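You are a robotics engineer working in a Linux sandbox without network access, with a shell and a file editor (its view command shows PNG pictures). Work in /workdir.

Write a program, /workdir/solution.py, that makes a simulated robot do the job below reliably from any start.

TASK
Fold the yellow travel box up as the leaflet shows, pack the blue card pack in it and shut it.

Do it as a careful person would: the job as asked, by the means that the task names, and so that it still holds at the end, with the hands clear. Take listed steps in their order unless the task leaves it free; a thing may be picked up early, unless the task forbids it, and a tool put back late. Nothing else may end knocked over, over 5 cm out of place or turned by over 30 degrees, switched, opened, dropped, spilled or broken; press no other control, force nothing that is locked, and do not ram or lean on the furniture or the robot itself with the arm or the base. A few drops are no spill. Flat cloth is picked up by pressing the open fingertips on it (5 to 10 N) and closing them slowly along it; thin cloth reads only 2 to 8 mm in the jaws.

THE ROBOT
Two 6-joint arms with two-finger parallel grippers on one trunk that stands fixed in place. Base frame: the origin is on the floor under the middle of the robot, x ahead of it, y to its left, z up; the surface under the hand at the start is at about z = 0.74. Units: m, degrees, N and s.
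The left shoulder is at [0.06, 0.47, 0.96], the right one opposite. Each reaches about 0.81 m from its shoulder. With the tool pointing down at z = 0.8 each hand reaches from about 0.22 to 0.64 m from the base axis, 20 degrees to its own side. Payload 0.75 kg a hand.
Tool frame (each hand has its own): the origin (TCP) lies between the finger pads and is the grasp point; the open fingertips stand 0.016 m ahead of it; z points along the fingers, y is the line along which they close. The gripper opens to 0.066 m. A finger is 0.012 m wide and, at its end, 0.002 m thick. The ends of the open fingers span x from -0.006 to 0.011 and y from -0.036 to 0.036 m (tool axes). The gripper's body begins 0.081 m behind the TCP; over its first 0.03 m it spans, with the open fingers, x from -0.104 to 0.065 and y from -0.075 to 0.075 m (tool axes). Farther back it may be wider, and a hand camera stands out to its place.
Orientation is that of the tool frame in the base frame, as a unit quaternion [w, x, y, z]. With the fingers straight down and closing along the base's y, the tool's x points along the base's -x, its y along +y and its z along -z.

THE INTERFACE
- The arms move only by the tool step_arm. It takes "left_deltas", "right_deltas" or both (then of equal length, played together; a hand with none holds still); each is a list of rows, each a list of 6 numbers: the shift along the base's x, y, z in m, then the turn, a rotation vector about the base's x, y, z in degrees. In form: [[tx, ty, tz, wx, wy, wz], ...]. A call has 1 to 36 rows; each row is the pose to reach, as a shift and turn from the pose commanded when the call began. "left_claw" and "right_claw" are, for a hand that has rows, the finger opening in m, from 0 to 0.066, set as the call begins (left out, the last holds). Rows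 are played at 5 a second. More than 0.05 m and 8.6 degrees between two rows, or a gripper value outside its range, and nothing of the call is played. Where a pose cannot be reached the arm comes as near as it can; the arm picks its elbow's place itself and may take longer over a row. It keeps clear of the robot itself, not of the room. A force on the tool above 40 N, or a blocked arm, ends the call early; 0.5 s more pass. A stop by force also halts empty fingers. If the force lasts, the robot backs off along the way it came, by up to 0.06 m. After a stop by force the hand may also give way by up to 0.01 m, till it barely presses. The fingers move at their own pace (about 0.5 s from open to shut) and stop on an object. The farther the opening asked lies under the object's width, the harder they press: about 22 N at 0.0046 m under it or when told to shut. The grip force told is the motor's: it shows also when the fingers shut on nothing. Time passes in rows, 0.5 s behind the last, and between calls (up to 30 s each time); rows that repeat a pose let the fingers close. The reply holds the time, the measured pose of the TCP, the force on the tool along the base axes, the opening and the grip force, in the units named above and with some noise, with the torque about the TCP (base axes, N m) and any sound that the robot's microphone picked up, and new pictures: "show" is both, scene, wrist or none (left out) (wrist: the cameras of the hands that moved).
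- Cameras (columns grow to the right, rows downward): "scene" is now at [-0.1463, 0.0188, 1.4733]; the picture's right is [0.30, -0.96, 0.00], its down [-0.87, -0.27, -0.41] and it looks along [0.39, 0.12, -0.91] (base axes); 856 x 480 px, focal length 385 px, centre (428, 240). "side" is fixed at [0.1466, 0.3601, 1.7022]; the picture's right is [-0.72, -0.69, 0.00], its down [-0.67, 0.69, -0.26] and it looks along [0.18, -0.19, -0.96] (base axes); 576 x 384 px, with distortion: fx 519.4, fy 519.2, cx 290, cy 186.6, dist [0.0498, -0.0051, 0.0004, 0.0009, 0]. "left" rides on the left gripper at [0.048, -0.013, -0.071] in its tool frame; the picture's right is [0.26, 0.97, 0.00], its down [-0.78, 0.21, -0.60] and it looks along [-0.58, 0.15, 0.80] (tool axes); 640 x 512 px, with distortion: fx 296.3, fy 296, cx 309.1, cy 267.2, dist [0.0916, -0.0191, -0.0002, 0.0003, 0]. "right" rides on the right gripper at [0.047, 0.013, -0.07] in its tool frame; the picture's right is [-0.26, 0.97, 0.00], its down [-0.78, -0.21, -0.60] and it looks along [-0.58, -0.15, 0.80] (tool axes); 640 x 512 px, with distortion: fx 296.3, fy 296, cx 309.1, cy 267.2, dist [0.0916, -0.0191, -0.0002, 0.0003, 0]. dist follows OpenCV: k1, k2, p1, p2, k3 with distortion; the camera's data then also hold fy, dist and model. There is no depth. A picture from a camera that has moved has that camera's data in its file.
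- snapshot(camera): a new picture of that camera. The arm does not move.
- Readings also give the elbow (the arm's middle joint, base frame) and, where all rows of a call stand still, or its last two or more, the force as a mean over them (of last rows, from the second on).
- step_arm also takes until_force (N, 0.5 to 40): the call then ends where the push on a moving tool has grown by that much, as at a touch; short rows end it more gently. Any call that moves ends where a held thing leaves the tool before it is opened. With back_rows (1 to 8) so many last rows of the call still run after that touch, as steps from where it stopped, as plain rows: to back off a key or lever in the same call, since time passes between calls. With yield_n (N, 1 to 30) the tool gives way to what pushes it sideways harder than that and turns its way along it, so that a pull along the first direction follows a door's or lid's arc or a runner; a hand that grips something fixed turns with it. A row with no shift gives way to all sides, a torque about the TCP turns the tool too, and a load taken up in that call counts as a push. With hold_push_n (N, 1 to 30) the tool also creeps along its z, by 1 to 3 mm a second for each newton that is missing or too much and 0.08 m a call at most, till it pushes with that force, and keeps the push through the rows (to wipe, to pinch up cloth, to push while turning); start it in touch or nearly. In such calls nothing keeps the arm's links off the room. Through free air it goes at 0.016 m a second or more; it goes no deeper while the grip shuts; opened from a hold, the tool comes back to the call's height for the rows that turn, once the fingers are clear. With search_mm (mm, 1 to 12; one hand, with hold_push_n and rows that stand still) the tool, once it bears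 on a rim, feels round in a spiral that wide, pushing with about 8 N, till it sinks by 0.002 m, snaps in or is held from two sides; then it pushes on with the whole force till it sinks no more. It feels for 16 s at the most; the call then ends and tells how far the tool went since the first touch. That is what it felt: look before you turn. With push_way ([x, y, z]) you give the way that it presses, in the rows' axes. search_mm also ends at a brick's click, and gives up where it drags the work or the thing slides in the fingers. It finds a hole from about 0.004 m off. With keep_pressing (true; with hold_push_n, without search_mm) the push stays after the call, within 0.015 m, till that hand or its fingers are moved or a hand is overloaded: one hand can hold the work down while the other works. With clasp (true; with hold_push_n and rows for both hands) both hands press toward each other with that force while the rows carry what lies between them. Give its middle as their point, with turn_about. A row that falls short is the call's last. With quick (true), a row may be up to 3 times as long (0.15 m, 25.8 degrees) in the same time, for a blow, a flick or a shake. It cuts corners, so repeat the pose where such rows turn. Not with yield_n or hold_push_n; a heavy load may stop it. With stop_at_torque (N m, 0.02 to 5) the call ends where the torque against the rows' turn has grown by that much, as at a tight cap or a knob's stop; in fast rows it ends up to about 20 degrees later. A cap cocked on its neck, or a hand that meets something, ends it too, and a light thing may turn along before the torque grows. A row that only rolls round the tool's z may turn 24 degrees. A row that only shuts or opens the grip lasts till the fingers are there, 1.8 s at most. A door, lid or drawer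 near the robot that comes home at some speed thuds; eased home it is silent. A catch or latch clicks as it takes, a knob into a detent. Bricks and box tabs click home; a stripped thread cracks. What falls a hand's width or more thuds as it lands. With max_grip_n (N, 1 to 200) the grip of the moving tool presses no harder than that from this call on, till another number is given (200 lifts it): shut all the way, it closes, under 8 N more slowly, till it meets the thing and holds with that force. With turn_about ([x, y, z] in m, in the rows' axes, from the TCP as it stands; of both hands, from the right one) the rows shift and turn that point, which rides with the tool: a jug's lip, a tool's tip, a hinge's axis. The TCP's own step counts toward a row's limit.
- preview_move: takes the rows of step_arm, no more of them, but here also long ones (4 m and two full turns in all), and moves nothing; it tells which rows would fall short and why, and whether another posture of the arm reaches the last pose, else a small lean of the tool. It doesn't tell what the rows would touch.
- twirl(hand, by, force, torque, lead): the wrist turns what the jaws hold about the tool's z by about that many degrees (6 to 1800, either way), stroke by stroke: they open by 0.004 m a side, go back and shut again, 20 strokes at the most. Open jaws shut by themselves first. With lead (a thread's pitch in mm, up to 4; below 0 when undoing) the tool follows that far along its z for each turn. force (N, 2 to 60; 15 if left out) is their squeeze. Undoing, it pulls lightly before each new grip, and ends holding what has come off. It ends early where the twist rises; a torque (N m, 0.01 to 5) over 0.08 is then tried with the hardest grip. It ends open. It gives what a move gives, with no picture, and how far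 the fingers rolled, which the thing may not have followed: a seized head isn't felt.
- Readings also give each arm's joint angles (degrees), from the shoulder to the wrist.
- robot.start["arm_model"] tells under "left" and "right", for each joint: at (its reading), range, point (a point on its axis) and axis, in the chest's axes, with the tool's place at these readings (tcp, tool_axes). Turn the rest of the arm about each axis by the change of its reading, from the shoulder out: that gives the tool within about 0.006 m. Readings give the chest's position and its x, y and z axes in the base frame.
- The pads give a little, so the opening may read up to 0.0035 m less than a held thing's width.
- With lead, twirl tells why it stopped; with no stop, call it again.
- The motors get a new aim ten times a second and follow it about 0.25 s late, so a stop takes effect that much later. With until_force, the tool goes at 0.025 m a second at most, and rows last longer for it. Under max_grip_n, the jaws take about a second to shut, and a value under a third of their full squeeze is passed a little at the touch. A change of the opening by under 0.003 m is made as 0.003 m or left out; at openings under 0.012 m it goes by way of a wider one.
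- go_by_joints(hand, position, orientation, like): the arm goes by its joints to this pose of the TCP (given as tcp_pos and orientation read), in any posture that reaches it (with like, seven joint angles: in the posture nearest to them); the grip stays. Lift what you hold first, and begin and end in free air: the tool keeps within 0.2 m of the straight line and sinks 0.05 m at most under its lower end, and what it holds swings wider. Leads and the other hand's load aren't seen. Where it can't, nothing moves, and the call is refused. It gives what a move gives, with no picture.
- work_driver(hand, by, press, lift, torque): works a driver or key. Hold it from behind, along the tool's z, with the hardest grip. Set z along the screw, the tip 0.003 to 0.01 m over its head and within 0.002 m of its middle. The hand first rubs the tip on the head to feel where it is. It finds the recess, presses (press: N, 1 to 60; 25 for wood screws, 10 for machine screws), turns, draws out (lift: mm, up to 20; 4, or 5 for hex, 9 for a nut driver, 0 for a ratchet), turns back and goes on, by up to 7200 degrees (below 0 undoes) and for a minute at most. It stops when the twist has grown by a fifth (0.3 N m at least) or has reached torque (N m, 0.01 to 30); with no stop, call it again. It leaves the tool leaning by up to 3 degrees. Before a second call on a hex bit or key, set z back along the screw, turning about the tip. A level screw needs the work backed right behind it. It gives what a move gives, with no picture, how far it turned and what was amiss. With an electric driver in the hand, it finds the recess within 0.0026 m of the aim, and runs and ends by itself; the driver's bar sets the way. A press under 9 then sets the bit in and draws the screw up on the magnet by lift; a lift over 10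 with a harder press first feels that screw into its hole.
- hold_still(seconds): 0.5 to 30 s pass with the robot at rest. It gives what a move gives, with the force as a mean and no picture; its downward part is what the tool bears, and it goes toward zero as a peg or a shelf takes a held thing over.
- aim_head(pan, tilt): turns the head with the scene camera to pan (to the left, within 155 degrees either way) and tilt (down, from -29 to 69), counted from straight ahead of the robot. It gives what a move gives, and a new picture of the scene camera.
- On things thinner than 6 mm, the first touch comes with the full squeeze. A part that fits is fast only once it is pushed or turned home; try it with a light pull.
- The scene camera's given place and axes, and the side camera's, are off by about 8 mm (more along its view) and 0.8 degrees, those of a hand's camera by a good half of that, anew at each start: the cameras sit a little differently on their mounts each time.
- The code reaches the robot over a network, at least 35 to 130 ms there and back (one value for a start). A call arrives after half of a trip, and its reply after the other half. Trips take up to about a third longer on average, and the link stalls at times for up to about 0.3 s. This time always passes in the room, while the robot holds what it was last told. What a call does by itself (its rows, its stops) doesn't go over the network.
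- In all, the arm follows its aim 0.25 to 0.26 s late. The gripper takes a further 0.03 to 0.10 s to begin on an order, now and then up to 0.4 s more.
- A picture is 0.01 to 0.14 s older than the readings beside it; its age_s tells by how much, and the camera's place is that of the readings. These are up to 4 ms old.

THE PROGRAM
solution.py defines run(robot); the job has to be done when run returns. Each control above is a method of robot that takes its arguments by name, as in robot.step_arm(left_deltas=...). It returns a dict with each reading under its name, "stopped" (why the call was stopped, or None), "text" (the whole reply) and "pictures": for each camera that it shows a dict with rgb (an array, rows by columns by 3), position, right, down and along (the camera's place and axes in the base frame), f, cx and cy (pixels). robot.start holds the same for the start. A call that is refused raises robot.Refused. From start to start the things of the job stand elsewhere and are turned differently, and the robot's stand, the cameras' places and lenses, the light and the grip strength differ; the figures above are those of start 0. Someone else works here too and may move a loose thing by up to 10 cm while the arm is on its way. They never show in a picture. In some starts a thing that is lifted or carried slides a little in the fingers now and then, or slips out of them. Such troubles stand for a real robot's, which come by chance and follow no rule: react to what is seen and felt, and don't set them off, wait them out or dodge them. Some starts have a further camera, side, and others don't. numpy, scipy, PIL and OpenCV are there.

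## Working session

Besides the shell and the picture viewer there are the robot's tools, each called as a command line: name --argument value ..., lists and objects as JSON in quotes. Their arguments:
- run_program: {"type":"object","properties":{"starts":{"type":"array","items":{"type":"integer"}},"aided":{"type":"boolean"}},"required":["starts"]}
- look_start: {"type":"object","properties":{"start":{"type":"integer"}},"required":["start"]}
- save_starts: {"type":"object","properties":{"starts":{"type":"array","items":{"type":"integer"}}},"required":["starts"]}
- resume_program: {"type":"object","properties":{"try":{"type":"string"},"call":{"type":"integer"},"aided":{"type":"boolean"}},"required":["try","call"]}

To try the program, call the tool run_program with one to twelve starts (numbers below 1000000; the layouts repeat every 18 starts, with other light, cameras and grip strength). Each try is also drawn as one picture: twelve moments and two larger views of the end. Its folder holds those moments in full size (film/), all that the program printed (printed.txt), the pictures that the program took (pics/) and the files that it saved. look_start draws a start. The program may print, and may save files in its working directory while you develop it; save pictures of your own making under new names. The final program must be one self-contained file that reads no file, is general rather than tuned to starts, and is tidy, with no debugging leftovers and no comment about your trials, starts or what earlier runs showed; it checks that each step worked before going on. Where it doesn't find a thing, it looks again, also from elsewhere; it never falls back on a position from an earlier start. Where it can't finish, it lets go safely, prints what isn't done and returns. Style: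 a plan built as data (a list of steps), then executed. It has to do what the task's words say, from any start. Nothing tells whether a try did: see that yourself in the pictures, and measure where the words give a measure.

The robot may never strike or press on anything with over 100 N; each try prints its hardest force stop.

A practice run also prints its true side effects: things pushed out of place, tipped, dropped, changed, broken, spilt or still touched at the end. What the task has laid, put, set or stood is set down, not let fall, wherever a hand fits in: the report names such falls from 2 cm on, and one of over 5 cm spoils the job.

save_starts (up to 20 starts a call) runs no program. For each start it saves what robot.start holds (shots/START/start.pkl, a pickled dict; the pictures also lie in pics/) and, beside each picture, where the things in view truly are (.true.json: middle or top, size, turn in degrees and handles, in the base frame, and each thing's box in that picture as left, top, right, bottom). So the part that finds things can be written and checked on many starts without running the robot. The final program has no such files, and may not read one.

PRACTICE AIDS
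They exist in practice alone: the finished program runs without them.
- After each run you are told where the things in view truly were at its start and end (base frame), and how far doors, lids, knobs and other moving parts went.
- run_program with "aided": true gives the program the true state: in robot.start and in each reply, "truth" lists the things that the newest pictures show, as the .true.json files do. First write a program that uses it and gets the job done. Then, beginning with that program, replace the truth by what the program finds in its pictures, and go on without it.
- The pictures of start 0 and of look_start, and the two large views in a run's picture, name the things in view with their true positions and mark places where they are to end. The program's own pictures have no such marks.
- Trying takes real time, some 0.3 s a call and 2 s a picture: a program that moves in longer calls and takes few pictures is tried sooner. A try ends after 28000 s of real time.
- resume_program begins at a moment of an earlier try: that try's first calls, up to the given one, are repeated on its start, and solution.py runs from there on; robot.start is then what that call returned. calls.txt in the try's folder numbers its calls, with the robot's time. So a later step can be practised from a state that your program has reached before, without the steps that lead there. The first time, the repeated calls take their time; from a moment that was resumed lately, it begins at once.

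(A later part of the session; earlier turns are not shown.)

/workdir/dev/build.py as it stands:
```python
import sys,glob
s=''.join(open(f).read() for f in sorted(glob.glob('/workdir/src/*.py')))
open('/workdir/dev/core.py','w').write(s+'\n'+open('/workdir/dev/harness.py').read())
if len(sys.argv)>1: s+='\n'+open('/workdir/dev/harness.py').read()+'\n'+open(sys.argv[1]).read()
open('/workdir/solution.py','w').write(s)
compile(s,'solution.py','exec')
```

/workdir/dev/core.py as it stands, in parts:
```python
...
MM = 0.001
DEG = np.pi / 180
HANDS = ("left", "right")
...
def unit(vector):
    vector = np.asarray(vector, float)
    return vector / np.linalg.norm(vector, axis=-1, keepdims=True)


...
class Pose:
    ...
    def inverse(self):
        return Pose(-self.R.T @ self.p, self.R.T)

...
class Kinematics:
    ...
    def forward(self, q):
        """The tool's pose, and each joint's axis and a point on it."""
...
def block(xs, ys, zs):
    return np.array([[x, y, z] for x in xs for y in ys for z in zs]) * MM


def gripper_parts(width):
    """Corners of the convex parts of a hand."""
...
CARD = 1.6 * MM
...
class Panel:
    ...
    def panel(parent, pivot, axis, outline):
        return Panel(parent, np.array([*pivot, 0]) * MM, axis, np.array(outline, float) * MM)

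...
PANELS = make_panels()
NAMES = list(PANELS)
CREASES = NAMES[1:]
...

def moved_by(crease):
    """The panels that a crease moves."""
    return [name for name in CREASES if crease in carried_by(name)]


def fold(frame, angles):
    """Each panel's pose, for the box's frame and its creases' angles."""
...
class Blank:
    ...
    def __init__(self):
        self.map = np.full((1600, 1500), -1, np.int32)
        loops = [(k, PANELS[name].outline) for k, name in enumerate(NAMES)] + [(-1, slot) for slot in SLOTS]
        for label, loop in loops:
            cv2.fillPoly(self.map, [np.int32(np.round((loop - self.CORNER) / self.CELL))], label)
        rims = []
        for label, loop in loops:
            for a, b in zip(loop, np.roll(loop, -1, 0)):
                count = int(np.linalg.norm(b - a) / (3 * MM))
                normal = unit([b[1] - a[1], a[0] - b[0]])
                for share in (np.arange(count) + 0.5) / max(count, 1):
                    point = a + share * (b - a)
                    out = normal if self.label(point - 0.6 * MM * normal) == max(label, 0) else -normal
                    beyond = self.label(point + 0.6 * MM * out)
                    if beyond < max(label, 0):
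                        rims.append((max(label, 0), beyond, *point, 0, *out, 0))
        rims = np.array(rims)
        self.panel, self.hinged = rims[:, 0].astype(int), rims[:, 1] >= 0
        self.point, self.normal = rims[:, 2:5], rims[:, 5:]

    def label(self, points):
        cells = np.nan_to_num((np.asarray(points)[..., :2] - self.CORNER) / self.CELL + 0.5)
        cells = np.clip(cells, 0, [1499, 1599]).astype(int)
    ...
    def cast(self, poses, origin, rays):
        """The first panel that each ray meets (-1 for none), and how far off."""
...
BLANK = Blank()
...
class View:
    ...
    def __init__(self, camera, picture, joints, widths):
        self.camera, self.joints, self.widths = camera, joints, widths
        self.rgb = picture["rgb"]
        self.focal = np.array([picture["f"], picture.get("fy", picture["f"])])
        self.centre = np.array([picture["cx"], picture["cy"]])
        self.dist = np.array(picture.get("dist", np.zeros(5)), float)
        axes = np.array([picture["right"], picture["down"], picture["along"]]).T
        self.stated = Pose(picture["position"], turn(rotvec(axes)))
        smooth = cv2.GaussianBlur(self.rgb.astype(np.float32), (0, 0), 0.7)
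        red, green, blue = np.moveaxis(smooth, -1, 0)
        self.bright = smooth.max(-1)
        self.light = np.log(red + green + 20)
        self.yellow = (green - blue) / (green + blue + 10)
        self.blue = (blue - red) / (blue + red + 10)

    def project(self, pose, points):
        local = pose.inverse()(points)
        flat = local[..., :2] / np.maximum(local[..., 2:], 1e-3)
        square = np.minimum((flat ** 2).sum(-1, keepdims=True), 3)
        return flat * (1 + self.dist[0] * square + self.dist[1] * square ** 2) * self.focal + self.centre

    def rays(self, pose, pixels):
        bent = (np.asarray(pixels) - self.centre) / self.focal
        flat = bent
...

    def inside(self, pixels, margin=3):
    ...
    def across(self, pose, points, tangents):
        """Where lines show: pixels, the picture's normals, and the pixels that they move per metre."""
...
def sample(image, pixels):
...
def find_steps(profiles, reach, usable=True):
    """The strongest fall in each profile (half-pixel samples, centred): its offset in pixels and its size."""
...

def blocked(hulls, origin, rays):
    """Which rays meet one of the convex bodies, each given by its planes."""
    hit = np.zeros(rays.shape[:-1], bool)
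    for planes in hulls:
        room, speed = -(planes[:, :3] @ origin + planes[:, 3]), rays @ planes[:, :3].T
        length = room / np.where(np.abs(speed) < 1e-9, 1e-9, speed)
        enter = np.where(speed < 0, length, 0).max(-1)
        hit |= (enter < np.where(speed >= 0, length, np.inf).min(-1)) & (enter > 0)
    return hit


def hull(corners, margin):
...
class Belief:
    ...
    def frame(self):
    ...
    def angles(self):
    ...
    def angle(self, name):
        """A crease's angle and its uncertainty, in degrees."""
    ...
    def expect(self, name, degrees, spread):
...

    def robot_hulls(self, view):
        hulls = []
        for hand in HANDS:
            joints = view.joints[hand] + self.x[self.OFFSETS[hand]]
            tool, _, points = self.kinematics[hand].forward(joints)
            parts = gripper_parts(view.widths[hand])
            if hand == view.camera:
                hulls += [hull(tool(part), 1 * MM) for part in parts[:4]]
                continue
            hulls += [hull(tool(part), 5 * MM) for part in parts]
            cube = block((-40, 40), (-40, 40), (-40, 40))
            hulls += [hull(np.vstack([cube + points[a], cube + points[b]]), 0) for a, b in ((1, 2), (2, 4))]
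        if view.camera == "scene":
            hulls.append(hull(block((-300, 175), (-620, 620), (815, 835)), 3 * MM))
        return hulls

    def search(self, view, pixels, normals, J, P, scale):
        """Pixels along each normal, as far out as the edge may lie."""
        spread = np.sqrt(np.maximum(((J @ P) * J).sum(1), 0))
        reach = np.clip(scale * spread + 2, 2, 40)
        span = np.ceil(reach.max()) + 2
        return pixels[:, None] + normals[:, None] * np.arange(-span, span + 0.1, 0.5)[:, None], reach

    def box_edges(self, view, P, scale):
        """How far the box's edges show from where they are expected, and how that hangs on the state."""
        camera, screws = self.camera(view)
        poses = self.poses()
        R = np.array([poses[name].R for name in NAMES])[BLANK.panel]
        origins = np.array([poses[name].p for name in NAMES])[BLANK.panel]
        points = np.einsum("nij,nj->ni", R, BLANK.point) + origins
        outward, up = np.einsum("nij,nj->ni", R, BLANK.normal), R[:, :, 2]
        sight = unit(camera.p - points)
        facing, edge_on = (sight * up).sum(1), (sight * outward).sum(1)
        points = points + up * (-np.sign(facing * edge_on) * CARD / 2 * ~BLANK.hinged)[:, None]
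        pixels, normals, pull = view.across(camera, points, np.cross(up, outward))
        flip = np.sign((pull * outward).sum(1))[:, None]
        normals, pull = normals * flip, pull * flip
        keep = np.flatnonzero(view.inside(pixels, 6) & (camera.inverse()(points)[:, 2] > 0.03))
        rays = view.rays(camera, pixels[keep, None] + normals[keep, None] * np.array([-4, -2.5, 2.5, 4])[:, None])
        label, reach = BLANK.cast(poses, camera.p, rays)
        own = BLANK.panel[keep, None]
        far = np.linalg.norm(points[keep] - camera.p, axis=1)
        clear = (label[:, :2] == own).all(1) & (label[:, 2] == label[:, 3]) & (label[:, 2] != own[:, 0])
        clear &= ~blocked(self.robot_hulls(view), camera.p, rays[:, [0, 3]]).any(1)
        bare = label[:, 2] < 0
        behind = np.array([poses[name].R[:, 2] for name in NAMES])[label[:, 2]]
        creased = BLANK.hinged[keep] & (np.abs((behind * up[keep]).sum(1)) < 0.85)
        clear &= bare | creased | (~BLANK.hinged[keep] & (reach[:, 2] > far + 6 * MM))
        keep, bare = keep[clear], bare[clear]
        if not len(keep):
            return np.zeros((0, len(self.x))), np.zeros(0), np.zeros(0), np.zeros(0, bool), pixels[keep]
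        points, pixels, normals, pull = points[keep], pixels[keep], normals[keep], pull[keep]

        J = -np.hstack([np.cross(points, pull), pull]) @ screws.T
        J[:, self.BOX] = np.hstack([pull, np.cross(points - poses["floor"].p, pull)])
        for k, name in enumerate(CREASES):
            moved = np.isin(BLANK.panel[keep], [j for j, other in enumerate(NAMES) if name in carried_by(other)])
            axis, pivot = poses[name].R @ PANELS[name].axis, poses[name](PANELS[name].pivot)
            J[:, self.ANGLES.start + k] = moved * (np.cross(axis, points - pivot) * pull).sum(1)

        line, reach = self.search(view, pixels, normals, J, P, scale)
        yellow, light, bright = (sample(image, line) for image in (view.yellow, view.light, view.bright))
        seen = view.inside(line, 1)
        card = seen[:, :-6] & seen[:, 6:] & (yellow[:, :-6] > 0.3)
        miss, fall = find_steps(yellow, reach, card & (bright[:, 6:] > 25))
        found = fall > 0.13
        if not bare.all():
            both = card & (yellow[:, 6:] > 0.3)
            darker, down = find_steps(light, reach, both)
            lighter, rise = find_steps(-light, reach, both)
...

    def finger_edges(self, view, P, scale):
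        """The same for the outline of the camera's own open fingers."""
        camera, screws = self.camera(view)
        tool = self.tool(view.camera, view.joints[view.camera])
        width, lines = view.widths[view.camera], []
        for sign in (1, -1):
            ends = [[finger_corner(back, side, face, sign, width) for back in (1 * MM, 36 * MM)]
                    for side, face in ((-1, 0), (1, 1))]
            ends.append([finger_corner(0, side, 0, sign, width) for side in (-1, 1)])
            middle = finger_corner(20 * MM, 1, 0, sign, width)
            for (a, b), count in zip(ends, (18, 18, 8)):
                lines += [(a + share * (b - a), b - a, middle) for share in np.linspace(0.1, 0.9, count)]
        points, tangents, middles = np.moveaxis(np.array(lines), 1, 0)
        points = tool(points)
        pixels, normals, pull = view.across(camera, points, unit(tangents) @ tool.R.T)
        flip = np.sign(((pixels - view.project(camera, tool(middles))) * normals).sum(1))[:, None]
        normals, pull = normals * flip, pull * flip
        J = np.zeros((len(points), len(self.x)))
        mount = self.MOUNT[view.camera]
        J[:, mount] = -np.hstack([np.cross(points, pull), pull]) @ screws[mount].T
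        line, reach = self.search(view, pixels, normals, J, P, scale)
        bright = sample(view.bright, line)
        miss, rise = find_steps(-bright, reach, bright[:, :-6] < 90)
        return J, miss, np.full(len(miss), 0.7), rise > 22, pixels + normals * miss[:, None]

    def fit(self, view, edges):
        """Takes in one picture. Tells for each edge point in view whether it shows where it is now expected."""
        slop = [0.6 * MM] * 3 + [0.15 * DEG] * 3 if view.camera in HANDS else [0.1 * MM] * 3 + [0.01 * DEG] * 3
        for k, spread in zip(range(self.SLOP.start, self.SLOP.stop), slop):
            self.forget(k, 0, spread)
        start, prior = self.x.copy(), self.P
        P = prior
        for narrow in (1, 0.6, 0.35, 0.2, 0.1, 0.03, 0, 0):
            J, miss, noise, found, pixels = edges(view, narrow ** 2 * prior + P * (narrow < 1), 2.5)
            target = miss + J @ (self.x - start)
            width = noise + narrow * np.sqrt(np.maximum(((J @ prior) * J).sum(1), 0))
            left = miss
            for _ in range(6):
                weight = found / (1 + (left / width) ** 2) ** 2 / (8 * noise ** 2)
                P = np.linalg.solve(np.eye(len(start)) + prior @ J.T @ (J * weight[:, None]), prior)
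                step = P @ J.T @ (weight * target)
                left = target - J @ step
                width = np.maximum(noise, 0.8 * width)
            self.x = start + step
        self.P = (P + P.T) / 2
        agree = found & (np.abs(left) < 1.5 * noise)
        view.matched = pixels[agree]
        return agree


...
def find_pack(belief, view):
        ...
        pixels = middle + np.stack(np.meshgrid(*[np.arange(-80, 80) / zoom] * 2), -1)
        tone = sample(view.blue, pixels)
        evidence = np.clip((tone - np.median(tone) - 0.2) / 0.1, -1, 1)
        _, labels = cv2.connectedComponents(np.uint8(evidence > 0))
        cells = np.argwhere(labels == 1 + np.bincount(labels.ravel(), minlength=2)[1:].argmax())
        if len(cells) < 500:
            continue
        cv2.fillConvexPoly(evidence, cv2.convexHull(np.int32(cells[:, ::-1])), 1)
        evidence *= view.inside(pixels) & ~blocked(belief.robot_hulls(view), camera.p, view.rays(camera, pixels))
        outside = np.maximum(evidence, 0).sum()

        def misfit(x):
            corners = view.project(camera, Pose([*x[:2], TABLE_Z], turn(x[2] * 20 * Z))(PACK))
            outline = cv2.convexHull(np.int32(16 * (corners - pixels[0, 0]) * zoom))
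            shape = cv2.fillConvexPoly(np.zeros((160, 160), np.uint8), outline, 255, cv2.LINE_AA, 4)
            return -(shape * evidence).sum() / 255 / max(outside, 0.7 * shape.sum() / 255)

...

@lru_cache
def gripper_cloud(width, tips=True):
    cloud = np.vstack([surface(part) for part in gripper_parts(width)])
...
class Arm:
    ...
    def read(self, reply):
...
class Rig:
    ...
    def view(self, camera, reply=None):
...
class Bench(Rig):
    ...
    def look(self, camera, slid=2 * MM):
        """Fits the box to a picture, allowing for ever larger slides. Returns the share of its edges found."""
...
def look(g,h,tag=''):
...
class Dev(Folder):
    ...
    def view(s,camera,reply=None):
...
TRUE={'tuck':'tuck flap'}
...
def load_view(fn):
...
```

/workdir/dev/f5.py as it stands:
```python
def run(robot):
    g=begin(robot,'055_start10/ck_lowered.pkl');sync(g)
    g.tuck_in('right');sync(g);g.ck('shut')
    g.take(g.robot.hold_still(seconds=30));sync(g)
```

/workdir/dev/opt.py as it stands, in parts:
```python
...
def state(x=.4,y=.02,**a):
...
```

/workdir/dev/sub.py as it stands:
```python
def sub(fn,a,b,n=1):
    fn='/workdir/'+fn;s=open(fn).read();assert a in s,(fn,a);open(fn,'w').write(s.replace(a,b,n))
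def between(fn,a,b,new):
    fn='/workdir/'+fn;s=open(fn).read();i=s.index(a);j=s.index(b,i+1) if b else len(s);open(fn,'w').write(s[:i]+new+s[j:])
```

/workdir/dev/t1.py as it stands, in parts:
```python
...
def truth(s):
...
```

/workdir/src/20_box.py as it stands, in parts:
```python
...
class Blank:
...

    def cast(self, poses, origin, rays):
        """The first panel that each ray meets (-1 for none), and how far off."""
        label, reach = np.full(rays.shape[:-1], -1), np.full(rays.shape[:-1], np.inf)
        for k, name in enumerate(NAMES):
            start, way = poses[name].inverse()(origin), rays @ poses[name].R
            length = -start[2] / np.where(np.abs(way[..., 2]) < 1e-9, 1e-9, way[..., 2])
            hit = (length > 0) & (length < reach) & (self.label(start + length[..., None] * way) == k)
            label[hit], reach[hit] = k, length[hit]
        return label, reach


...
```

resume_program --try "055_start10" --call 490 --aided true

```text
start 10: the program ran to its end; ended at 1221 s after 28 calls; force stops 0; side effects: none; picture: runs/056_start10/film.png
truly, at the start (base frame, m): yellow travel box middle [0.398, 0.168, 0.741], turned -76.0 degrees; blue card pack middle [0.419, -0.208, 0.752], turned -86.0 degrees; yellow travel box inside top [0.402, 0.169, 0.742], turned -76.0 degrees; yellow travel box left outer wall middle [0.37, 0.279, 0.741], turned to -0.0 degrees (shut 90.0, open 0.0); yellow travel box left front ear middle [0.295, 0.258, 0.741], turned to -0.0 degrees (shut 90.0, open 0.0); yellow travel box left wall top middle [0.364, 0.304, 0.741], turned to 0.0 degrees (shut 90.0, open 0.0); yellow travel box left inner wall middle [0.357, 0.329, 0.741], turned to 0.0 degrees (shut 90.0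, open 0.0); yellow travel box front wall middle [0.322, 0.149, 0.741], turned to 0.0 degrees (shut 90.0, open 0.0); yellow travel box left back ear middle [0.446, 0.297, 0.741], turned to 0.0 degrees (shut 90.0, open 0.0); yellow travel box back wall middle [0.475, 0.188, 0.741], turned to -0.0 degrees (shut 90.0, open 0.0); yellow travel box right front ear middle [0.351, 0.04, 0.741], turned to -0.0 degrees (shut 90.0, open 0.0); yellow travel box left lid wing middle [0.529, 0.305, 0.741], turned to 0.0 degrees (shut 90.0, open 0.0); yellow travel box right inner wall middle [0.439, 0.008, 0.741], turned to 0.0 degrees (shut 90.0, open 0.0); yellow travel box right wall top middle [0.433, 0.033, 0.741], turned to 0.0 degrees (shut 90.0, open 0.0); yellow travel box right outer wall middle [0.427, 0.058, 0.741], turned to 0.0 degrees (shut 90.0, open 0.0); yellow travel box lid middle [0.551, 0.208, 0.741], turned to -0.0 degrees (shut 90.0, open 0.0)
truly, at the end (base frame, m): yellow travel box middle [0.338, 0.035, 0.741], turned -86.0 degrees; blue card pack middle [0.323, 0.029, 0.754], turned -86.0 degrees; yellow travel box inside top [0.342, 0.035, 0.742], turned -86.0 degrees; yellow travel box back wall middle [0.394, 0.038, 0.765], turned to 89.6 degrees (shut 90.0, open 0.0); yellow travel box lid middle [0.34, 0.035, 0.787], turned to 91.2 degrees (shut 90.0, open 0.0); yellow travel box tuck flap middle [0.285, 0.031, 0.766], turned to 88.0 degrees (shut 90.0, open 0.0); yellow travel box front wall middle [0.282, 0.031, 0.764], turned to 88.9 degrees (shut 90.0, open 0.0); yellow travel box left wall top middle [0.333, 0.123, 0.788], turned to 88.5 degrees (shut 90.0, open 0.0); yellow travel box left lid wing middle [0.332, 0.117, 0.77], turned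 to 88.6 degrees (shut 90.0, open 0.0); yellow travel box left inner wall middle [0.333, 0.12, 0.765], turned to 90.6 degrees (shut 90.0, open 0.0); yellow travel box right wall top middle [0.344, -0.054, 0.788], turned to 90.3 degrees (shut 90.0, open 0.0); yellow travel box left outer wall middle [0.332, 0.125, 0.765], turned to 89.4 degrees (shut 90.0, open 0.0); yellow travel box right lid wing middle [0.342, -0.048, 0.77], turned to 88.6 degrees (shut 90.0, open 0.0); yellow travel box right outer wall middle [0.344, -0.056, 0.765], turned to 89.4 degrees (shut 90.0, open 0.0); travel box leaflet middle [0.769, 0.149, 0.873], turned -81.0 degrees
truly, parts that move: yellow travel box left outer wall turns from 90 (shut) to 0 (open) degrees: -0 at the start, -0 to 89.4 on the way, 89.4 at the end; yellow travel box left front ear turns from 90 (shut) to 0 (open) degrees: -0 at the start, -0 to 89.5 on the way, 89.5 at the end; yellow travel box left wall top turns from 90 (shut) to 0 (open) degrees: 0 at the start, 0 to 88.6 on the way, 88.5 at the end; yellow travel box left inner wall turns from 90 (shut) to 0 (open) degrees: 0 at the start, 0 to 90.6 on the way, 90.6 at the end; yellow travel box front wall turns from 90 (shut) to 0 (open) degrees: 0 at the start, 0 to 89.7 on the way, 88.9 at the end; yellow travel box left back ear turns from 90 (shut) to 0 (open) degrees: 0 at the start, 0 to 0 on the way, 0 at the end; yellow travel box back wall turns from 90 (shut) to 0 (open) degrees: -0 at the start, -0 to 91.6 on the way, 89.6 at the end; yellow travel box right front ear turns from 90 (shut) to 0 (open) degrees: -0 at the start, -0 to 89.5 on the way, 89.5 at the end
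 0.027, 0.741] 0 t0 back=91 front=90 li=91 lt=88 lw=88 lid=31 rbe=90 rfe=90 ri=89 ro=89 rt=90 rw=86 tf=43
  chose right clear 25 cost 0.0 ease 23 (1, 10)
  chose left clear 18 cost 0.0 ease 12 tip [60. 10. 36.] lean 45 to 50 cube 154
[0] at (50, 82) more [0.6 0.1 0.8] [ 0.7 -0.8 -0.7]: tip [-54.2   4.9  94.3] f [2. 5. 1.] w 40 box [0.356, 0.027, 0.741] 0 t0 back=91 front=90 li=91 lo=89 lt=88 lw=88 lid=52 ri=89 ro=89 rt=90 rw=87 tf=83 | bel 357 36 1 seen 89 0.90
[1] at (57, 96) more [ 0.2 -0.1  1. ] [ 1.4 -1.5 -1.2]: tip [-48.8   4.8  78.9] f [-0.  6. -0.] w 40 box [0.356, 0.026, 0.741] 1 t0 back=91 front=90 li=91 lo=89 lt=88 lw=88 lid=58 ri=89 ro=89 rt=90 rw=87 tf=106 | bel 357 36 1 seen 89 0.90
[2] at (61, 105) more [-0.3 -0.5  0.6] [ 1.9 -2.  -1.6]: tip [-44.7   5.2  71.4] f [-2.  1.  3.] w 40 box [0.356, 0.026, 0.741] 1 t0 back=91 front=90 li=91 lo=89 lt=88 lw=88 lid=61 ri=89 ro=89 rt=90 rw=88 tf=119 | bel 357 36 1 seen 89 0.90
[3] at (64, 108) more [-0.3  0.2 -0.7] [ 2.1 -1.9 -1.6]: tip [-44.4   4.1  66.4] f [-2.  2.  3.] w 40 box [0.356, 0.026, 0.741] 1 t0 back=91 front=90 li=91 lo=89 lt=88 lw=88 lid=62 ri=89 ro=89 rt=90 rw=88 tf=119 | bel 357 36 1 seen 89 0.90
[4] at (64, 108) more [-0.6  0.4 -1.2] [ 2.1 -1.7 -1.8]: tip [-44.3   4.1  65.1] f [-2.  1.  3.] w 40 box [0.356, 0.026, 0.741] 1 t0 back=91 front=90 li=91 lo=89 lt=88 lw=88 lid=62 ri=89 ro=89 rt=90 rw=88 tf=119 | bel 357 36 1 seen 89 0.90
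[5] at (71, 106) more [-1.5  0.2 -1. ] [ 2.2 -1.5 -1.9]: tip [-45.5   3.5  51.7] f [-1.  2.  2.] w 40 box [0.356, 0.025, 0.741] 1 t0 back=91 front=90 li=91 lo=89 lt=88 lw=88 lid=70 ri=89 ro=89 rt=90 rw=88 tf=121 | bel 357 36 1 seen 89 0.90
[6] off: tip [-58.    3.4  46.4] f [ 2. -2. 12.] w 65 box [0.356, 0.026, 0.744] 1 t4 back=91 front=88 lfe=90 li=91 lo=89 lt=88 lw=88 lid=67 ri=89 ro=89 rt=90 rw=88 tf=104 | bel 357 36 1 seen 89 0.90
[7] down: tip [-61.   10.5  45.6] f [ -4. -12.  29.] w 64 box [0.357, 0.032, 0.748] 0 t8 back=92 front=88 lfe=90 li=91 lo=89 lt=88 lw=88 lid=67 ri=89 ro=89 rt=90 rw=88 tf=104 | bel 357 36 1 seen 89 0.90
[8] up: tip [-55.4  11.7  86.9] f [-0.  0. -2.] w 66 box [0.338, 0.035, 0.741] 4 t0 back=90 front=89 li=91 lo=89 lt=88 lw=89 lid=91 ri=89 ro=89 rt=90 rw=89 tf=88 | bel 337 35 5 seen 76 0.65
   truth: box [0.338, 0.035, 0.741] 4 t0 back=90 front=89 li=91 lo=89 lt=88 lw=89 lid=91 ro=89 rt=90 rw=89 tf=88
CK shut call 516
   truth: box [0.338, 0.035, 0.741] 4 t0 back=90 front=89 li=91 lo=89 lt=88 lw=89 lid=91 ro=89 rt=90 rw=89 tf=88
```

View /workdir/runs/056_start10/sheet.png

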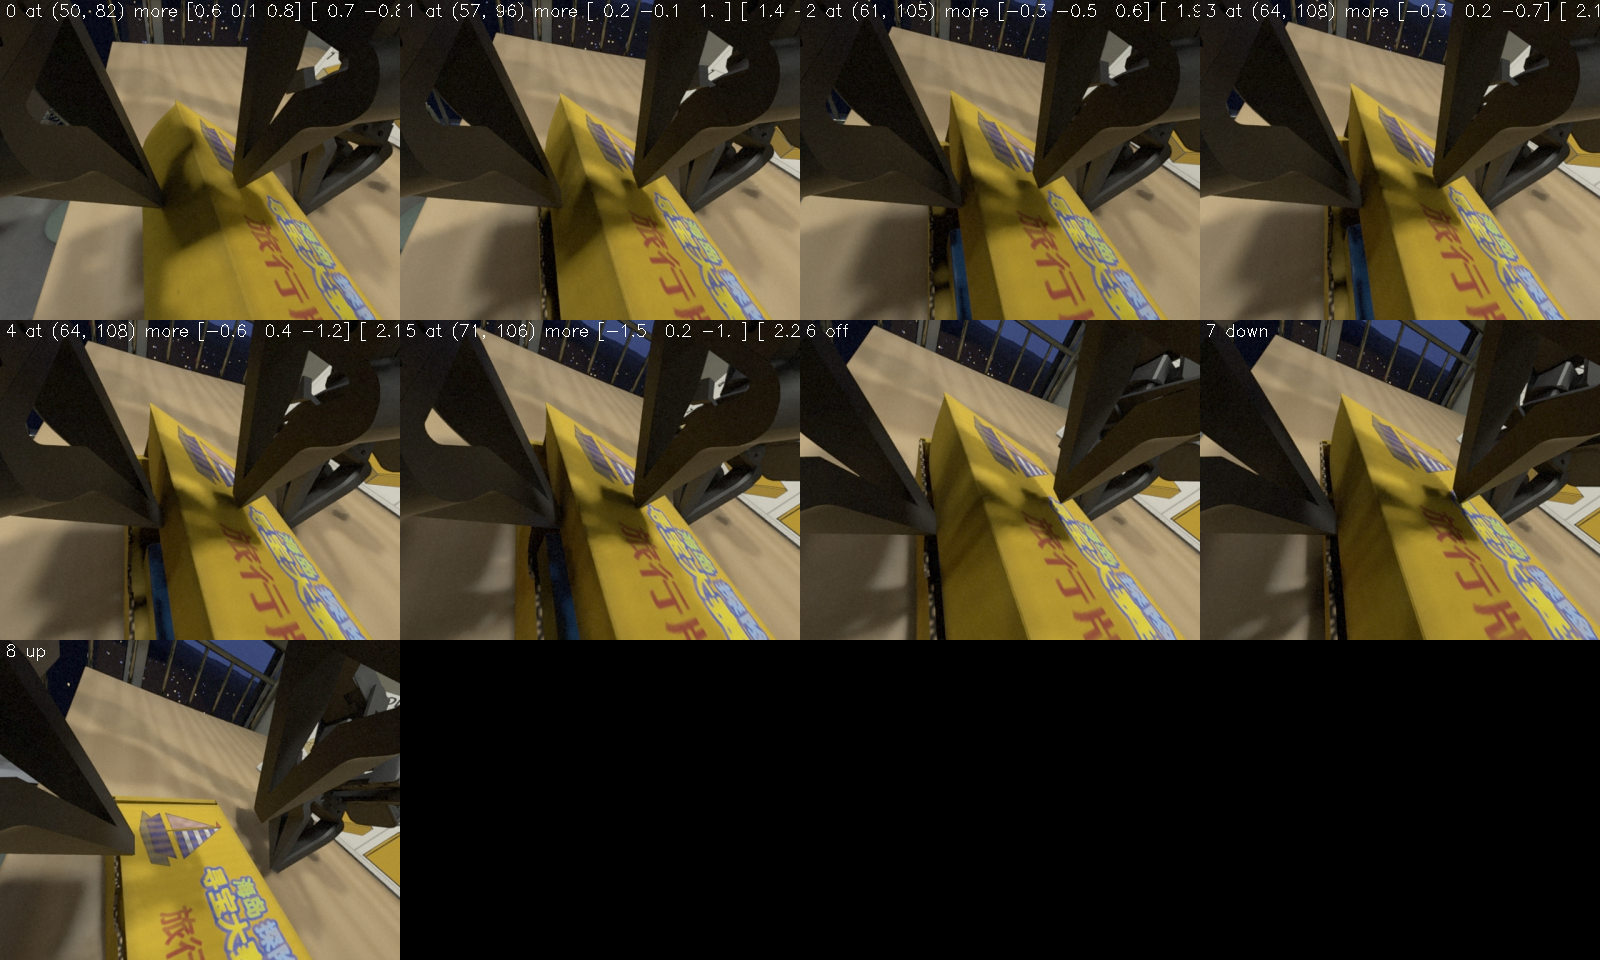

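View /workdir/runs/056_start10/film.png

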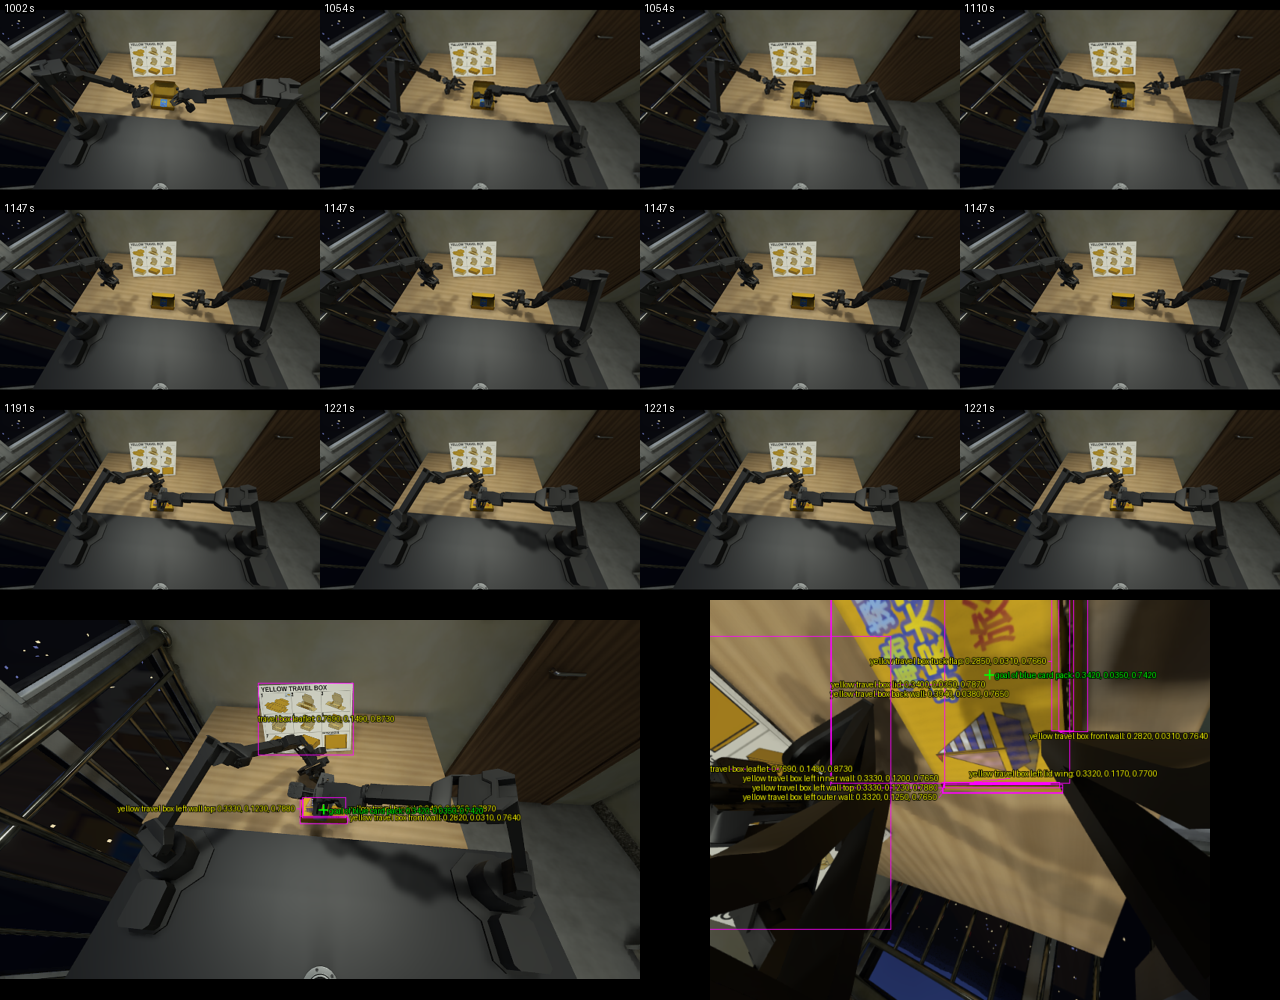

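```bash
cd /workdir && cp -r src src_v1 && ls runs/*/views/*.pkl | wc -l && for d in runs/0[3-5]*; do n=$(ls $d/views 2>/dev/null | wc -l); [ $n -gt 0 ] && echo -n "$(basename $d):$n "; done; echo; du -sh runs; df -h . | tail -1; ls -la --time-style=full-iso runs/055_start10/views | awk 'NR==4||NR==NF{print $7,$9}' ; ls -la --time-style=full-iso runs/055_start10/views | tail -1 | awk '{print $7,$9}'; tail -3 runs/056_start10/calls.txt
```

```text
803
030_start10:30 031_start10:7 032_start10:26 033_start10:20 034_start10:13 035_start10:16 036_start10:12 037_start10:16 038_start10:23 039_start10:39 040_start10:28 042_start10:30 043_start10:16 044_start10:9 045_start10:7 046_start10:6 047_start10:14 048_start10:60 049_start10:16 050_start10:31 051_start10:10 052_start10:9 053_start10:38 054_start10:26 055_start10:33 056_start10:12 
1.8G	runs
/dev/vda        252G  3.4G   78G   5% /
17:50:10.878460120 431_right.pkl
17:50:45.495459130 445_left.pkl
17:52:42.519549902 513_right.pkl
516 1190.7 s snapshot
517 1221.3 s hold_still
518 1221.3 s snapshot
```

```bash
cd /workdir && python3 - <<'EOF'
import sys;sys.path.insert(0,'dev')
from sub import *
f='src/30_vision.py'
s=open(f).read()
a=s.index('    def robot_hulls(self, view):');b=s.index('    def search(self, view')
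s=s[:a]+'''    def robot_hulls(self, view):
        hulls = []
        for hand in HANDS:
            joints = view.joints[hand] + self.x[self.OFFSETS[hand]]
            tool, _, points = self.kinematics[hand].forward(joints)
            parts = gripper_parts(view.widths[hand])
            if hand == view.camera:
                hulls += [hull(tool(part), 1 * MM) for part in parts[:4]]
                continue
            hulls += [hull(tool(part), 5 * MM) for part in parts]
            cube = block((-40, 40), (-40, 40), (-40, 40))
            hulls += [hull(np.vstack([cube + points[a], cube + points[b]]), 0) for a, b in ((1, 2), (2, 4))]
        if view.camera == "scene":
            hulls.append(hull(block((-300, 175), (-620, 620), (815, 835)), 3 * MM))
        return hulls

    def in_sight(self, view, pixels):
        """Which pixels lie in the picture and not on the robot."""
        if view.robot is None:
            camera = self.camera(view)[0]
            cells = np.moveaxis(np.mgrid[0:view.rgb.shape[0]:4, 0:view.rgb.shape[1]:4][::-1], 0, -1) + 1.5
            view.robot = blocked(self.robot_hulls(view), camera.p, view.rays(camera, cells)).astype(np.float32)
        return view.inside(pixels) & (sample(view.robot, (pixels - 1.5) / 4) < 0.3)

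    def rims(self, view, camera, poses, panels=NAMES):
        """The rim points of some panels that ought to show as edges: their panels, places, pixels,
        outward normals in the picture, pixels moved per metre, and whether no card lies behind them."""
        keep = np.flatnonzero(np.isin(BLANK.panel, [NAMES.index(name) for name in panels]))
        own, hinged = BLANK.panel[keep], BLANK.hinged[keep]
        axes, origins = np.array([poses[name].R for name in NAMES]), np.array([poses[name].p for name in NAMES])
        points = np.einsum("nij,nj->ni", axes[own], BLANK.point[keep]) + origins[own]
        outward, up = np.einsum("nij,nj->ni", axes[own], BLANK.normal[keep]), axes[own, :, 2]
        sight = unit(camera.p - points)
        points = points - up * (np.sign((sight * up).sum(1) * (sight * outward).sum(1)) * CARD / 2 * ~hinged)[:, None]
        pixels, normals, pull = view.across(camera, points, np.cross(up, outward))
        flip = np.sign((pull * outward).sum(1))[:, None]
        normals, pull = normals * flip, pull * flip
        beside = pixels[:, None] + normals[:, None] * np.array([-4, -2.5, 2.5, 4])[:, None]
        clear = self.in_sight(view, beside[:, [0, 3]]).all(1) & (camera.inverse()(points)[:, 2] > 0.03)
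        label, reach = np.full((len(own), 4), -1), np.zeros((len(own), 4))
        label[clear], reach[clear] = BLANK.cast(poses, camera.p, view.rays(camera, beside[clear]))
        clear &= (label[:, :2] == own[:, None]).all(1) & (label[:, 2] == label[:, 3]) & (label[:, 2] != own)
        bare = label[:, 2] < 0
        creased = hinged & (np.abs((axes[label[:, 2], :, 2] * up).sum(1)) < 0.85)
        clear &= bare | creased | (~hinged & (reach[:, 2] > np.linalg.norm(points - camera.p, axis=1) + 6 * MM))
        return own[clear], points[clear], pixels[clear], normals[clear], pull[clear], bare[clear]

'''+s[b:]
a=s.index('    def box_edges(self');b=s.index('    def finger_edges(')
s=s[:a]+'''    def box_edges(self, view, P, scale):
        """How far the box's edges show from where they are expected, and how that hangs on the state."""
        (camera, screws), poses = self.camera(view), self.poses()
        own, points, pixels, normals, pull, bare = self.rims(view, camera, poses)
        J = -np.hstack([np.cross(points, pull), pull]) @ screws.T
        J[:, self.BOX] = np.hstack([pull, np.cross(points - poses["floor"].p, pull)])
        for k, name in enumerate(CREASES):
            moved = np.isin(own, [NAMES.index(each) for each in moved_by(name)])
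            axis, pivot = poses[name].R @ PANELS[name].axis, poses[name](PANELS[name].pivot)
            J[:, self.ANGLES.start + k] = moved * (np.cross(axis, points - pivot) * pull).sum(1)
        miss, found = card_edges(view, pixels, normals, leeway(J, P, scale), bare)
        return J, miss, np.where(bare, 1.0, 2.0), found, pixels + normals * miss[:, None]

    def support(self, view, angles, panels):
        """How strongly a picture bears out some panels at these angles: by their edges, less any of their card that is not yellow."""
        camera, poses = self.camera(view)[0], fold(self.frame(), angles)
        _, _, pixels, normals, _, bare = self.rims(view, camera, poses, panels)
        found = card_edges(view, pixels, normals, np.full(len(bare), 2.5), bare)[1]
        points = np.vstack([poses[name](BLANK.inland[name]) for name in panels])
        pixels = view.project(camera, points)
        seen = self.in_sight(view, pixels) & (camera.inverse()(points)[:, 2] > 0.03)
        return np.where(bare, found - 0.4, 0.6 * (found - 0.4)).sum() - 0.5 * (seen & (sample(view.plain, pixels) > 0.5)).sum()

'''+s[b:]
a=s.index('    def search(self, view');b=s.index('    def box_edges(self')
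s=s[:a]+s[b:]
s=s.replace('''        line, reach = self.search(view, pixels, normals, J, P, scale)
        bright = sample(view.bright, line)''','''        reach = leeway(J, P, scale)
        bright = sample(view.bright, lines_across(pixels, normals, reach))''')
s=s.replace('''def blocked(hulls, origin, rays):''','''def leeway(J, P, scale):
    """How many pixels each edge may lie from where it is expected."""
    return np.clip(scale * np.sqrt(np.maximum(((J @ P) * J).sum(1), 0)) + 2, 2, 40)


def lines_across(pixels, normals, reach):
    span = np.ceil(reach.max(initial=0)) + 2
    return pixels[:, None] + normals[:, None] * np.arange(-span, span + 0.1, 0.5)[:, None]


def card_edges(view, pixels, normals, reach, bare):
    """How far out along each normal the card's edge shows, and whether it shows at all."""
    line = lines_across(pixels, normals, reach)
    yellow, light, bright = (sample(image, line) for image in (view.yellow, view.light, view.bright))
    seen = view.inside(line, 1)
    card = seen[:, :-6] & seen[:, 6:] & (yellow[:, :-6] > 0.3)
    miss, fall = find_steps(yellow, reach, card & (bright[:, 6:] > 25))
    both = card & (yellow[:, 6:] > 0.3)
    (darker, down), (lighter, rise) = find_steps(light, reach, both), find_steps(-light, reach, both)
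    return np.where(bare, miss, np.where(down > rise, darker, lighter)), np.where(bare, fall > 0.13, np.maximum(down, rise) > 0.07)


def blocked(hulls, origin, rays):''')
s=s.replace('''        self.blue = (blue - red) / (blue + red + 10)
''','''        self.blue = (blue - red) / (blue + red + 10)
        self.plain = cv2.erode(np.float32((self.yellow < 0.27) & (self.bright > 60)), np.ones((5, 5)))
        self.robot = None
''')
s=s.replace('''        for narrow in (1, 0.6, 0.35, 0.2, 0.1, 0.03, 0, 0):
            J, miss''','''        for narrow in (1, 0.6, 0.35, 0.2, 0.1, 0.03, 0, 0):
            J, miss''')
open(f,'w').write(s)
sub('src/35_things.py','evidence *= view.inside(pixels) & ~blocked(belief.robot_hulls(view), camera.p, view.rays(camera, pixels))','evidence *= belief.in_sight(view, pixels)')
sub('src/20_box.py','''        self.point, self.normal = rims[:, 2:5], rims[:, 5:]
''','''        self.point, self.normal = rims[:, 2:5], rims[:, 5:]
        places = np.mgrid[-104:256:7, -189:190:7, 0:1].reshape(3, -1).T * MM
        self.inland = {name: places[self.label(places) == k] for k, name in enumerate(NAMES)}
''')
sub('src/20_box.py','''def moved_by(crease):''','''@lru_cache
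def moved_by(crease):''')
EOF
python3 dev/build.py dev/f5.py
cat > dev/scan.py <<'EOF'
import sys;sys.path.insert(0,'/workdir/dev')
from core import *
def truth_angles(g):
    return {n:g.robot.truth[TRUE.get(n,n)]['now'] for n in CREASES if TRUE.get(n,n) in g.robot.truth}
def prep(fn):
    g,v=load_view(fn);T=truth_angles(g)
    for n,a in T.items(): g.belief.expect(n,a,2)
    g.picture=lambda c:v;sh=g.look(v.camera);return g,v,T,sh
def scan(g,v,n,A):
    ang=g.belief.angles();return np.array([g.belief.support(v,ang|{n:a*DEG},moved_by(n)) for a in A])
if __name__=='__main__':
    for fn in sys.argv[2:]:
        t=time.time();g,v,T,sh=prep(fn);t1=time.time();out=''
        for n in sys.argv[1].split(','):
            if n not in T: continue
            A=np.arange(-45 if n=='lid' else -2,160,2.);s=scan(g,v,n,A);k=s.argmax();far=np.abs(A-A[k])>10
            out+=f' {n}: T{T[n]:.0f} ekf{g.belief.angle(n)[0]:.0f} scan{A[k]:.0f} s{s[k]:.0f}/{s[far].max():.0f}'
        print(fn[-24:],'sh %.2f n%d'%(sh,g.seen[0]),out,'t %.1f %.1f'%(t1-t,time.time()-t1))
EOF
python3 dev/scan.py "lid,tuck,left wing" runs/055_start10/views/4[3-9]*.pkl
```

```text
rt10/views/431_right.pkl sh 0.99 n86  lid: T-22 ekf-22 scan-45 s2/2 tuck: T48 ekf48 scan-2 s0/0 left wing: T44 ekf44 scan-2 s0/0 t 0.2 0.4
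art10/views/434_left.pkl sh 0.73 n113  lid: T-22 ekf-21 scan93 s24/14 tuck: T48 ekf48 scan148 s4/1 left wing: T44 ekf44 scan34 s11/11 t 0.3 0.6
art10/views/437_left.pkl sh 0.99 n145  lid: T-20 ekf-20 scan43 s20/20 tuck: T48 ekf48 scan48 s8/7 left wing: T82 ekf82 scan82 s15/14 t 0.1 0.8
art10/views/439_left.pkl sh 0.79 n154  lid: T-21 ekf-21 scan-21 s39/14 tuck: T48 ekf48 scan40 s18/18 left wing: T128 ekf129 scan128 s15/14 t 0.3 0.6
art10/views/441_left.pkl sh 0.84 n172  lid: T-22 ekf-22 scan143 s16/12 tuck: T48 ekf48 scan32 s20/20 left wing: T126 ekf127 scan44 s19/17 t 0.2 0.8
art10/views/445_left.pkl sh 0.85 n78  lid: T-21 ekf-21 scan-21 s14/1 tuck: T48 ekf48 scan32 s10/10 left wing: T150 ekf150 scan148 s15/11 t 0.2 0.6
art10/views/447_left.pkl sh 0.79 n195  lid: T-21 ekf-21 scan-21 s16/9 tuck: T48 ekf48 scan140 s4/1 left wing: T89 ekf89 scan94 s12/11 t 0.4 0.8
art10/views/448_left.pkl sh 0.81 n198  lid: T-21 ekf-21 scan-21 s16/10 tuck: T48 ekf48 scan140 s3/0 left wing: T89 ekf89 scan84 s14/14 t 0.2 0.8
art10/views/457_left.pkl sh 0.86 n55  lid: T-21 ekf-21 scan103 s11/7 tuck: T48 ekf48 scan-2 s0/0 left wing: T89 ekf89 scan150 s1/0 t 0.2 0.6
rt10/views/460_right.pkl sh 0.94 n110  lid: T-21 ekf-21 scan-21 s42/7 tuck: T48 ekf48 scan38 s12/9 left wing: T89 ekf89 scan-2 s0/0 t 0.1 0.7
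rt10/views/463_right.pkl sh 0.95 n76  lid: T-19 ekf-19 scan-19 s43/-4 tuck: T48 ekf47 scan44 s23/1 left wing: T89 ekf89 scan-2 s0/0 t 0.2 0.8
rt10/views/465_right.pkl sh 0.85 n82  lid: T-20 ekf-20 scan-21 s39/-6 tuck: T48 ekf48 scan46 s28/0 left wing: T89 ekf89 scan-2 s0/0 t 0.2 0.6
rt10/views/467_right.pkl sh 0.80 n63  lid: T-22 ekf-22 scan-21 s12/-4 tuck: T48 ekf48 scan46 s24/1 left wing: T89 ekf89 scan-2 s0/0 t 0.3 0.7
rt10/views/470_right.pkl sh 0.74 n42  lid: T-21 ekf-21 scan-21 s22/-1 tuck: T48 ekf47 scan44 s7/0 left wing: T88 ekf89 scan88 s4/4 t 0.3 0.7
rt10/views/472_right.pkl sh 0.85 n116  lid: T-21 ekf-21 scan-21 s72/-4 tuck: T48 ekf47 scan44 s35/0 left wing: T88 ekf88 scan-2 s0/0 t 0.2 0.7
rt10/views/473_right.pkl sh 0.84 n122  lid: T-21 ekf-21 scan-21 s72/-3 tuck: T48 ekf47 scan44 s35/0 left wing: T88 ekf88 scan-2 s0/0 t 0.1 0.8
rt10/views/478_right.pkl sh 0.80 n200  lid: T-21 ekf-21 scan-21 s83/1 tuck: T48 ekf46 scan156 s31/30 left wing: T88 ekf88 scan94 s38/37 t 0.2 0.8
rt10/views/481_right.pkl sh 0.78 n124  lid: T-21 ekf-21 scan-21 s69/3 tuck: T47 ekf46 scan46 s36/18 left wing: T88 ekf88 scan94 s36/30 t 0.3 0.8
rt10/views/484_right.pkl sh 0.75 n177  lid: T55 ekf55 scan55 s42/-1 tuck: T42 ekf43 scan42 s35/25 left wing: T88 ekf89 scan94 s11/3 t 0.4 0.8
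rt10/views/486_right.pkl sh 0.70 n150  lid: T31 ekf31 scan31 s43/-1 tuck: T43 ekf42 scan44 s20/14 left wing: T88 ekf89 scan104 s33/32 t 0.3 0.7
rt10/views/488_right.pkl sh 0.75 n253  lid: T31 ekf31 scan31 s63/-11 tuck: T43 ekf43 scan46 s28/26 left wing: T88 ekf88 scan92 s33/33 t 0.5 0.9
rt10/views/489_right.pkl sh 0.74 n249  lid: T31 ekf31 scan31 s77/-17 tuck: T43 ekf43 scan46 s35/28 left wing: T88 ekf88 scan92 s33/33 t 0.4 0.9
art10/views/492_left.pkl sh 0.94 n68  lid: T31 ekf31 scan143 s5/-3 tuck: T43 ekf43 scan-2 s0/0 left wing: T88 ekf88 scan32 s2/2 t 0.2 0.7
rt10/views/495_right.pkl sh 0.81 n69  lid: T31 ekf31 scan31 s19/7 tuck: T43 ekf43 scan44 s26/21 left wing: T88 ekf88 scan32 s4/-0 t 0.2 0.7
rt10/views/497_right.pkl sh 0.76 n70  lid: T32 ekf32 scan31 s24/17 tuck: T45 ekf45 scan42 s27/20 left wing: T88 ekf88 scan6 s0/0 t 0.3 0.8
rt10/views/499_right.pkl sh 0.96 n91  lid: T54 ekf54 scan53 s20/12 tuck: T90 ekf89 scan88 s28/14 left wing: T88 ekf88 scan10 s8/0 t 0.2 0.8
```

```bash
cd /workdir && python3 - <<'EOF'
import sys;sys.path.insert(0,'dev')
from sub import *
sub('src/20_box.py','''    def cast(self, poses, origin, rays):
        """The first panel that each ray meets (-1 for none), and how far off."""
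        label, reach = np.full(rays.shape[:-1], -1), np.full(rays.shape[:-1], np.inf)
        for k, name in enumerate(NAMES):
            start,''','''    def cast(self, poses, origin, rays, panels=NAMES):
        """The first panel that each ray meets (-1 for none), and how far off."""
        label, reach = np.full(rays.shape[:-1], -1), np.full(rays.shape[:-1], np.inf)
        for name in panels:
            k = NAMES.index(name)
            start,''')
EOF
python3 dev/build.py dev/f5.py
cat > dev/scan2.py <<'EOF'
import sys;sys.path.insert(0,'/workdir/dev')
from scan import *
import random
def terms(g,v,n,A):
    b=g.belief;cam=b.camera(v)[0];panels=moved_by(n);ang=b.angles();poses=b.poses()
    dist=np.linalg.norm(poses[n](PANELS[n].pivot)-cam.p);step=max(1.5,3.5*MM*v.focal[0]/dist)
    px=np.mgrid[0:v.rgb.shape[1]:step,0:v.rgb.shape[0]:step].reshape(2,-1).T
    rays=v.rays(cam,px);c=poses[n](PANELS[n].pivot)-cam.p
    keep=np.linalg.norm(np.cross(rays,c),axis=1)<.24;px,rays=px[keep],rays[keep]
    yel,br=sample(v.yellow,px),sample(v.bright,px)
    ev=np.clip((yel-.33)/.08,-1,1)*np.clip((br-20)/25,0,1)*b.in_sight(v,px)
    static=BLANK.cast(poses,cam.p,rays,[p for p in NAMES if p not in panels])[0]>=0
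    ev[static]=0;k=np.abs(ev)>.05;ev,rays=ev[k],rays[k]
    out=[]
    for a in A:
        P=fold(b.frame(),ang|{n:a*DEG})
        sil=ev[BLANK.cast(P,cam.p,rays,panels)[0]>=0].sum()
        own,pts,pix,nor,pull,bare=b.rims(v,cam,P,panels)
        line=lines_across(pix,nor,np.full(len(pix),2.));yl,li=sample(v.yellow,line),sample(v.light,line)
        if len(pix):
            fy=(yl[:,:-6]-yl[:,6:]);fl=np.abs(li[:,:-6]-li[:,6:])*(yl[:,:-6]>.3)*(yl[:,6:]>.3);off=(np.arange(fy.shape[1])-(fy.shape[1]-1)/2)/2;w=np.exp(-off**2/8)
            ey=np.clip(fy/.2,0,1)*(yl[:,:-6]>.3);el=np.clip(fl/.15,0,1)
            out.append((sil,(ey*w).max(1)[bare].sum(),bare.sum(),(el*w).max(1)[~bare].sum(),(~bare).sum()))
        else: out.append((sil,0,0,0,0))
    return np.array(out)
if __name__=='__main__':
    part=int(sys.argv[1]);files=sorted(glob.glob('/workdir/runs/0*/views/*.pkl'));random.seed(1);random.shuffle(files);res=[]
    for fn in files[part:360:2]:
        try: g,v,T,sh=prep(fn)
        except Exception as e: print(fn,e);continue
        if sh<.65 or len(T)<9: continue
        names=[n for n in T if n.split()[-1] not in('top','inner') and abs(T[n])>3 and not ('outer' not in n and 'ear' in n and T.get(n.split()[0]+' outer',0)>60) and not(n in('front','back') and T.get('right top',0)>60) and not('outer' in n and T.get(n.split()[0]+' top',0)>60)]
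        random.shuffle(names)
        for n in names[:3]:
            A=np.arange(-46 if n=='lid' else -2,100 if n=='lid' else 160,2.);res.append((fn,v.camera,n,T[n],A,terms(g,v,n,A)))
    pickle.dump(res,open(f'/tmp/scan{part}.pkl','wb'));print(len(res))
EOF
time (OMP_NUM_THREADS=1 python3 dev/scan2.py 0 & OMP_NUM_THREADS=1 python3 dev/scan2.py 1; wait)
```

```text
315
320
real	2m9.766s
user	4m4.094s
sys	0m5.619s
```

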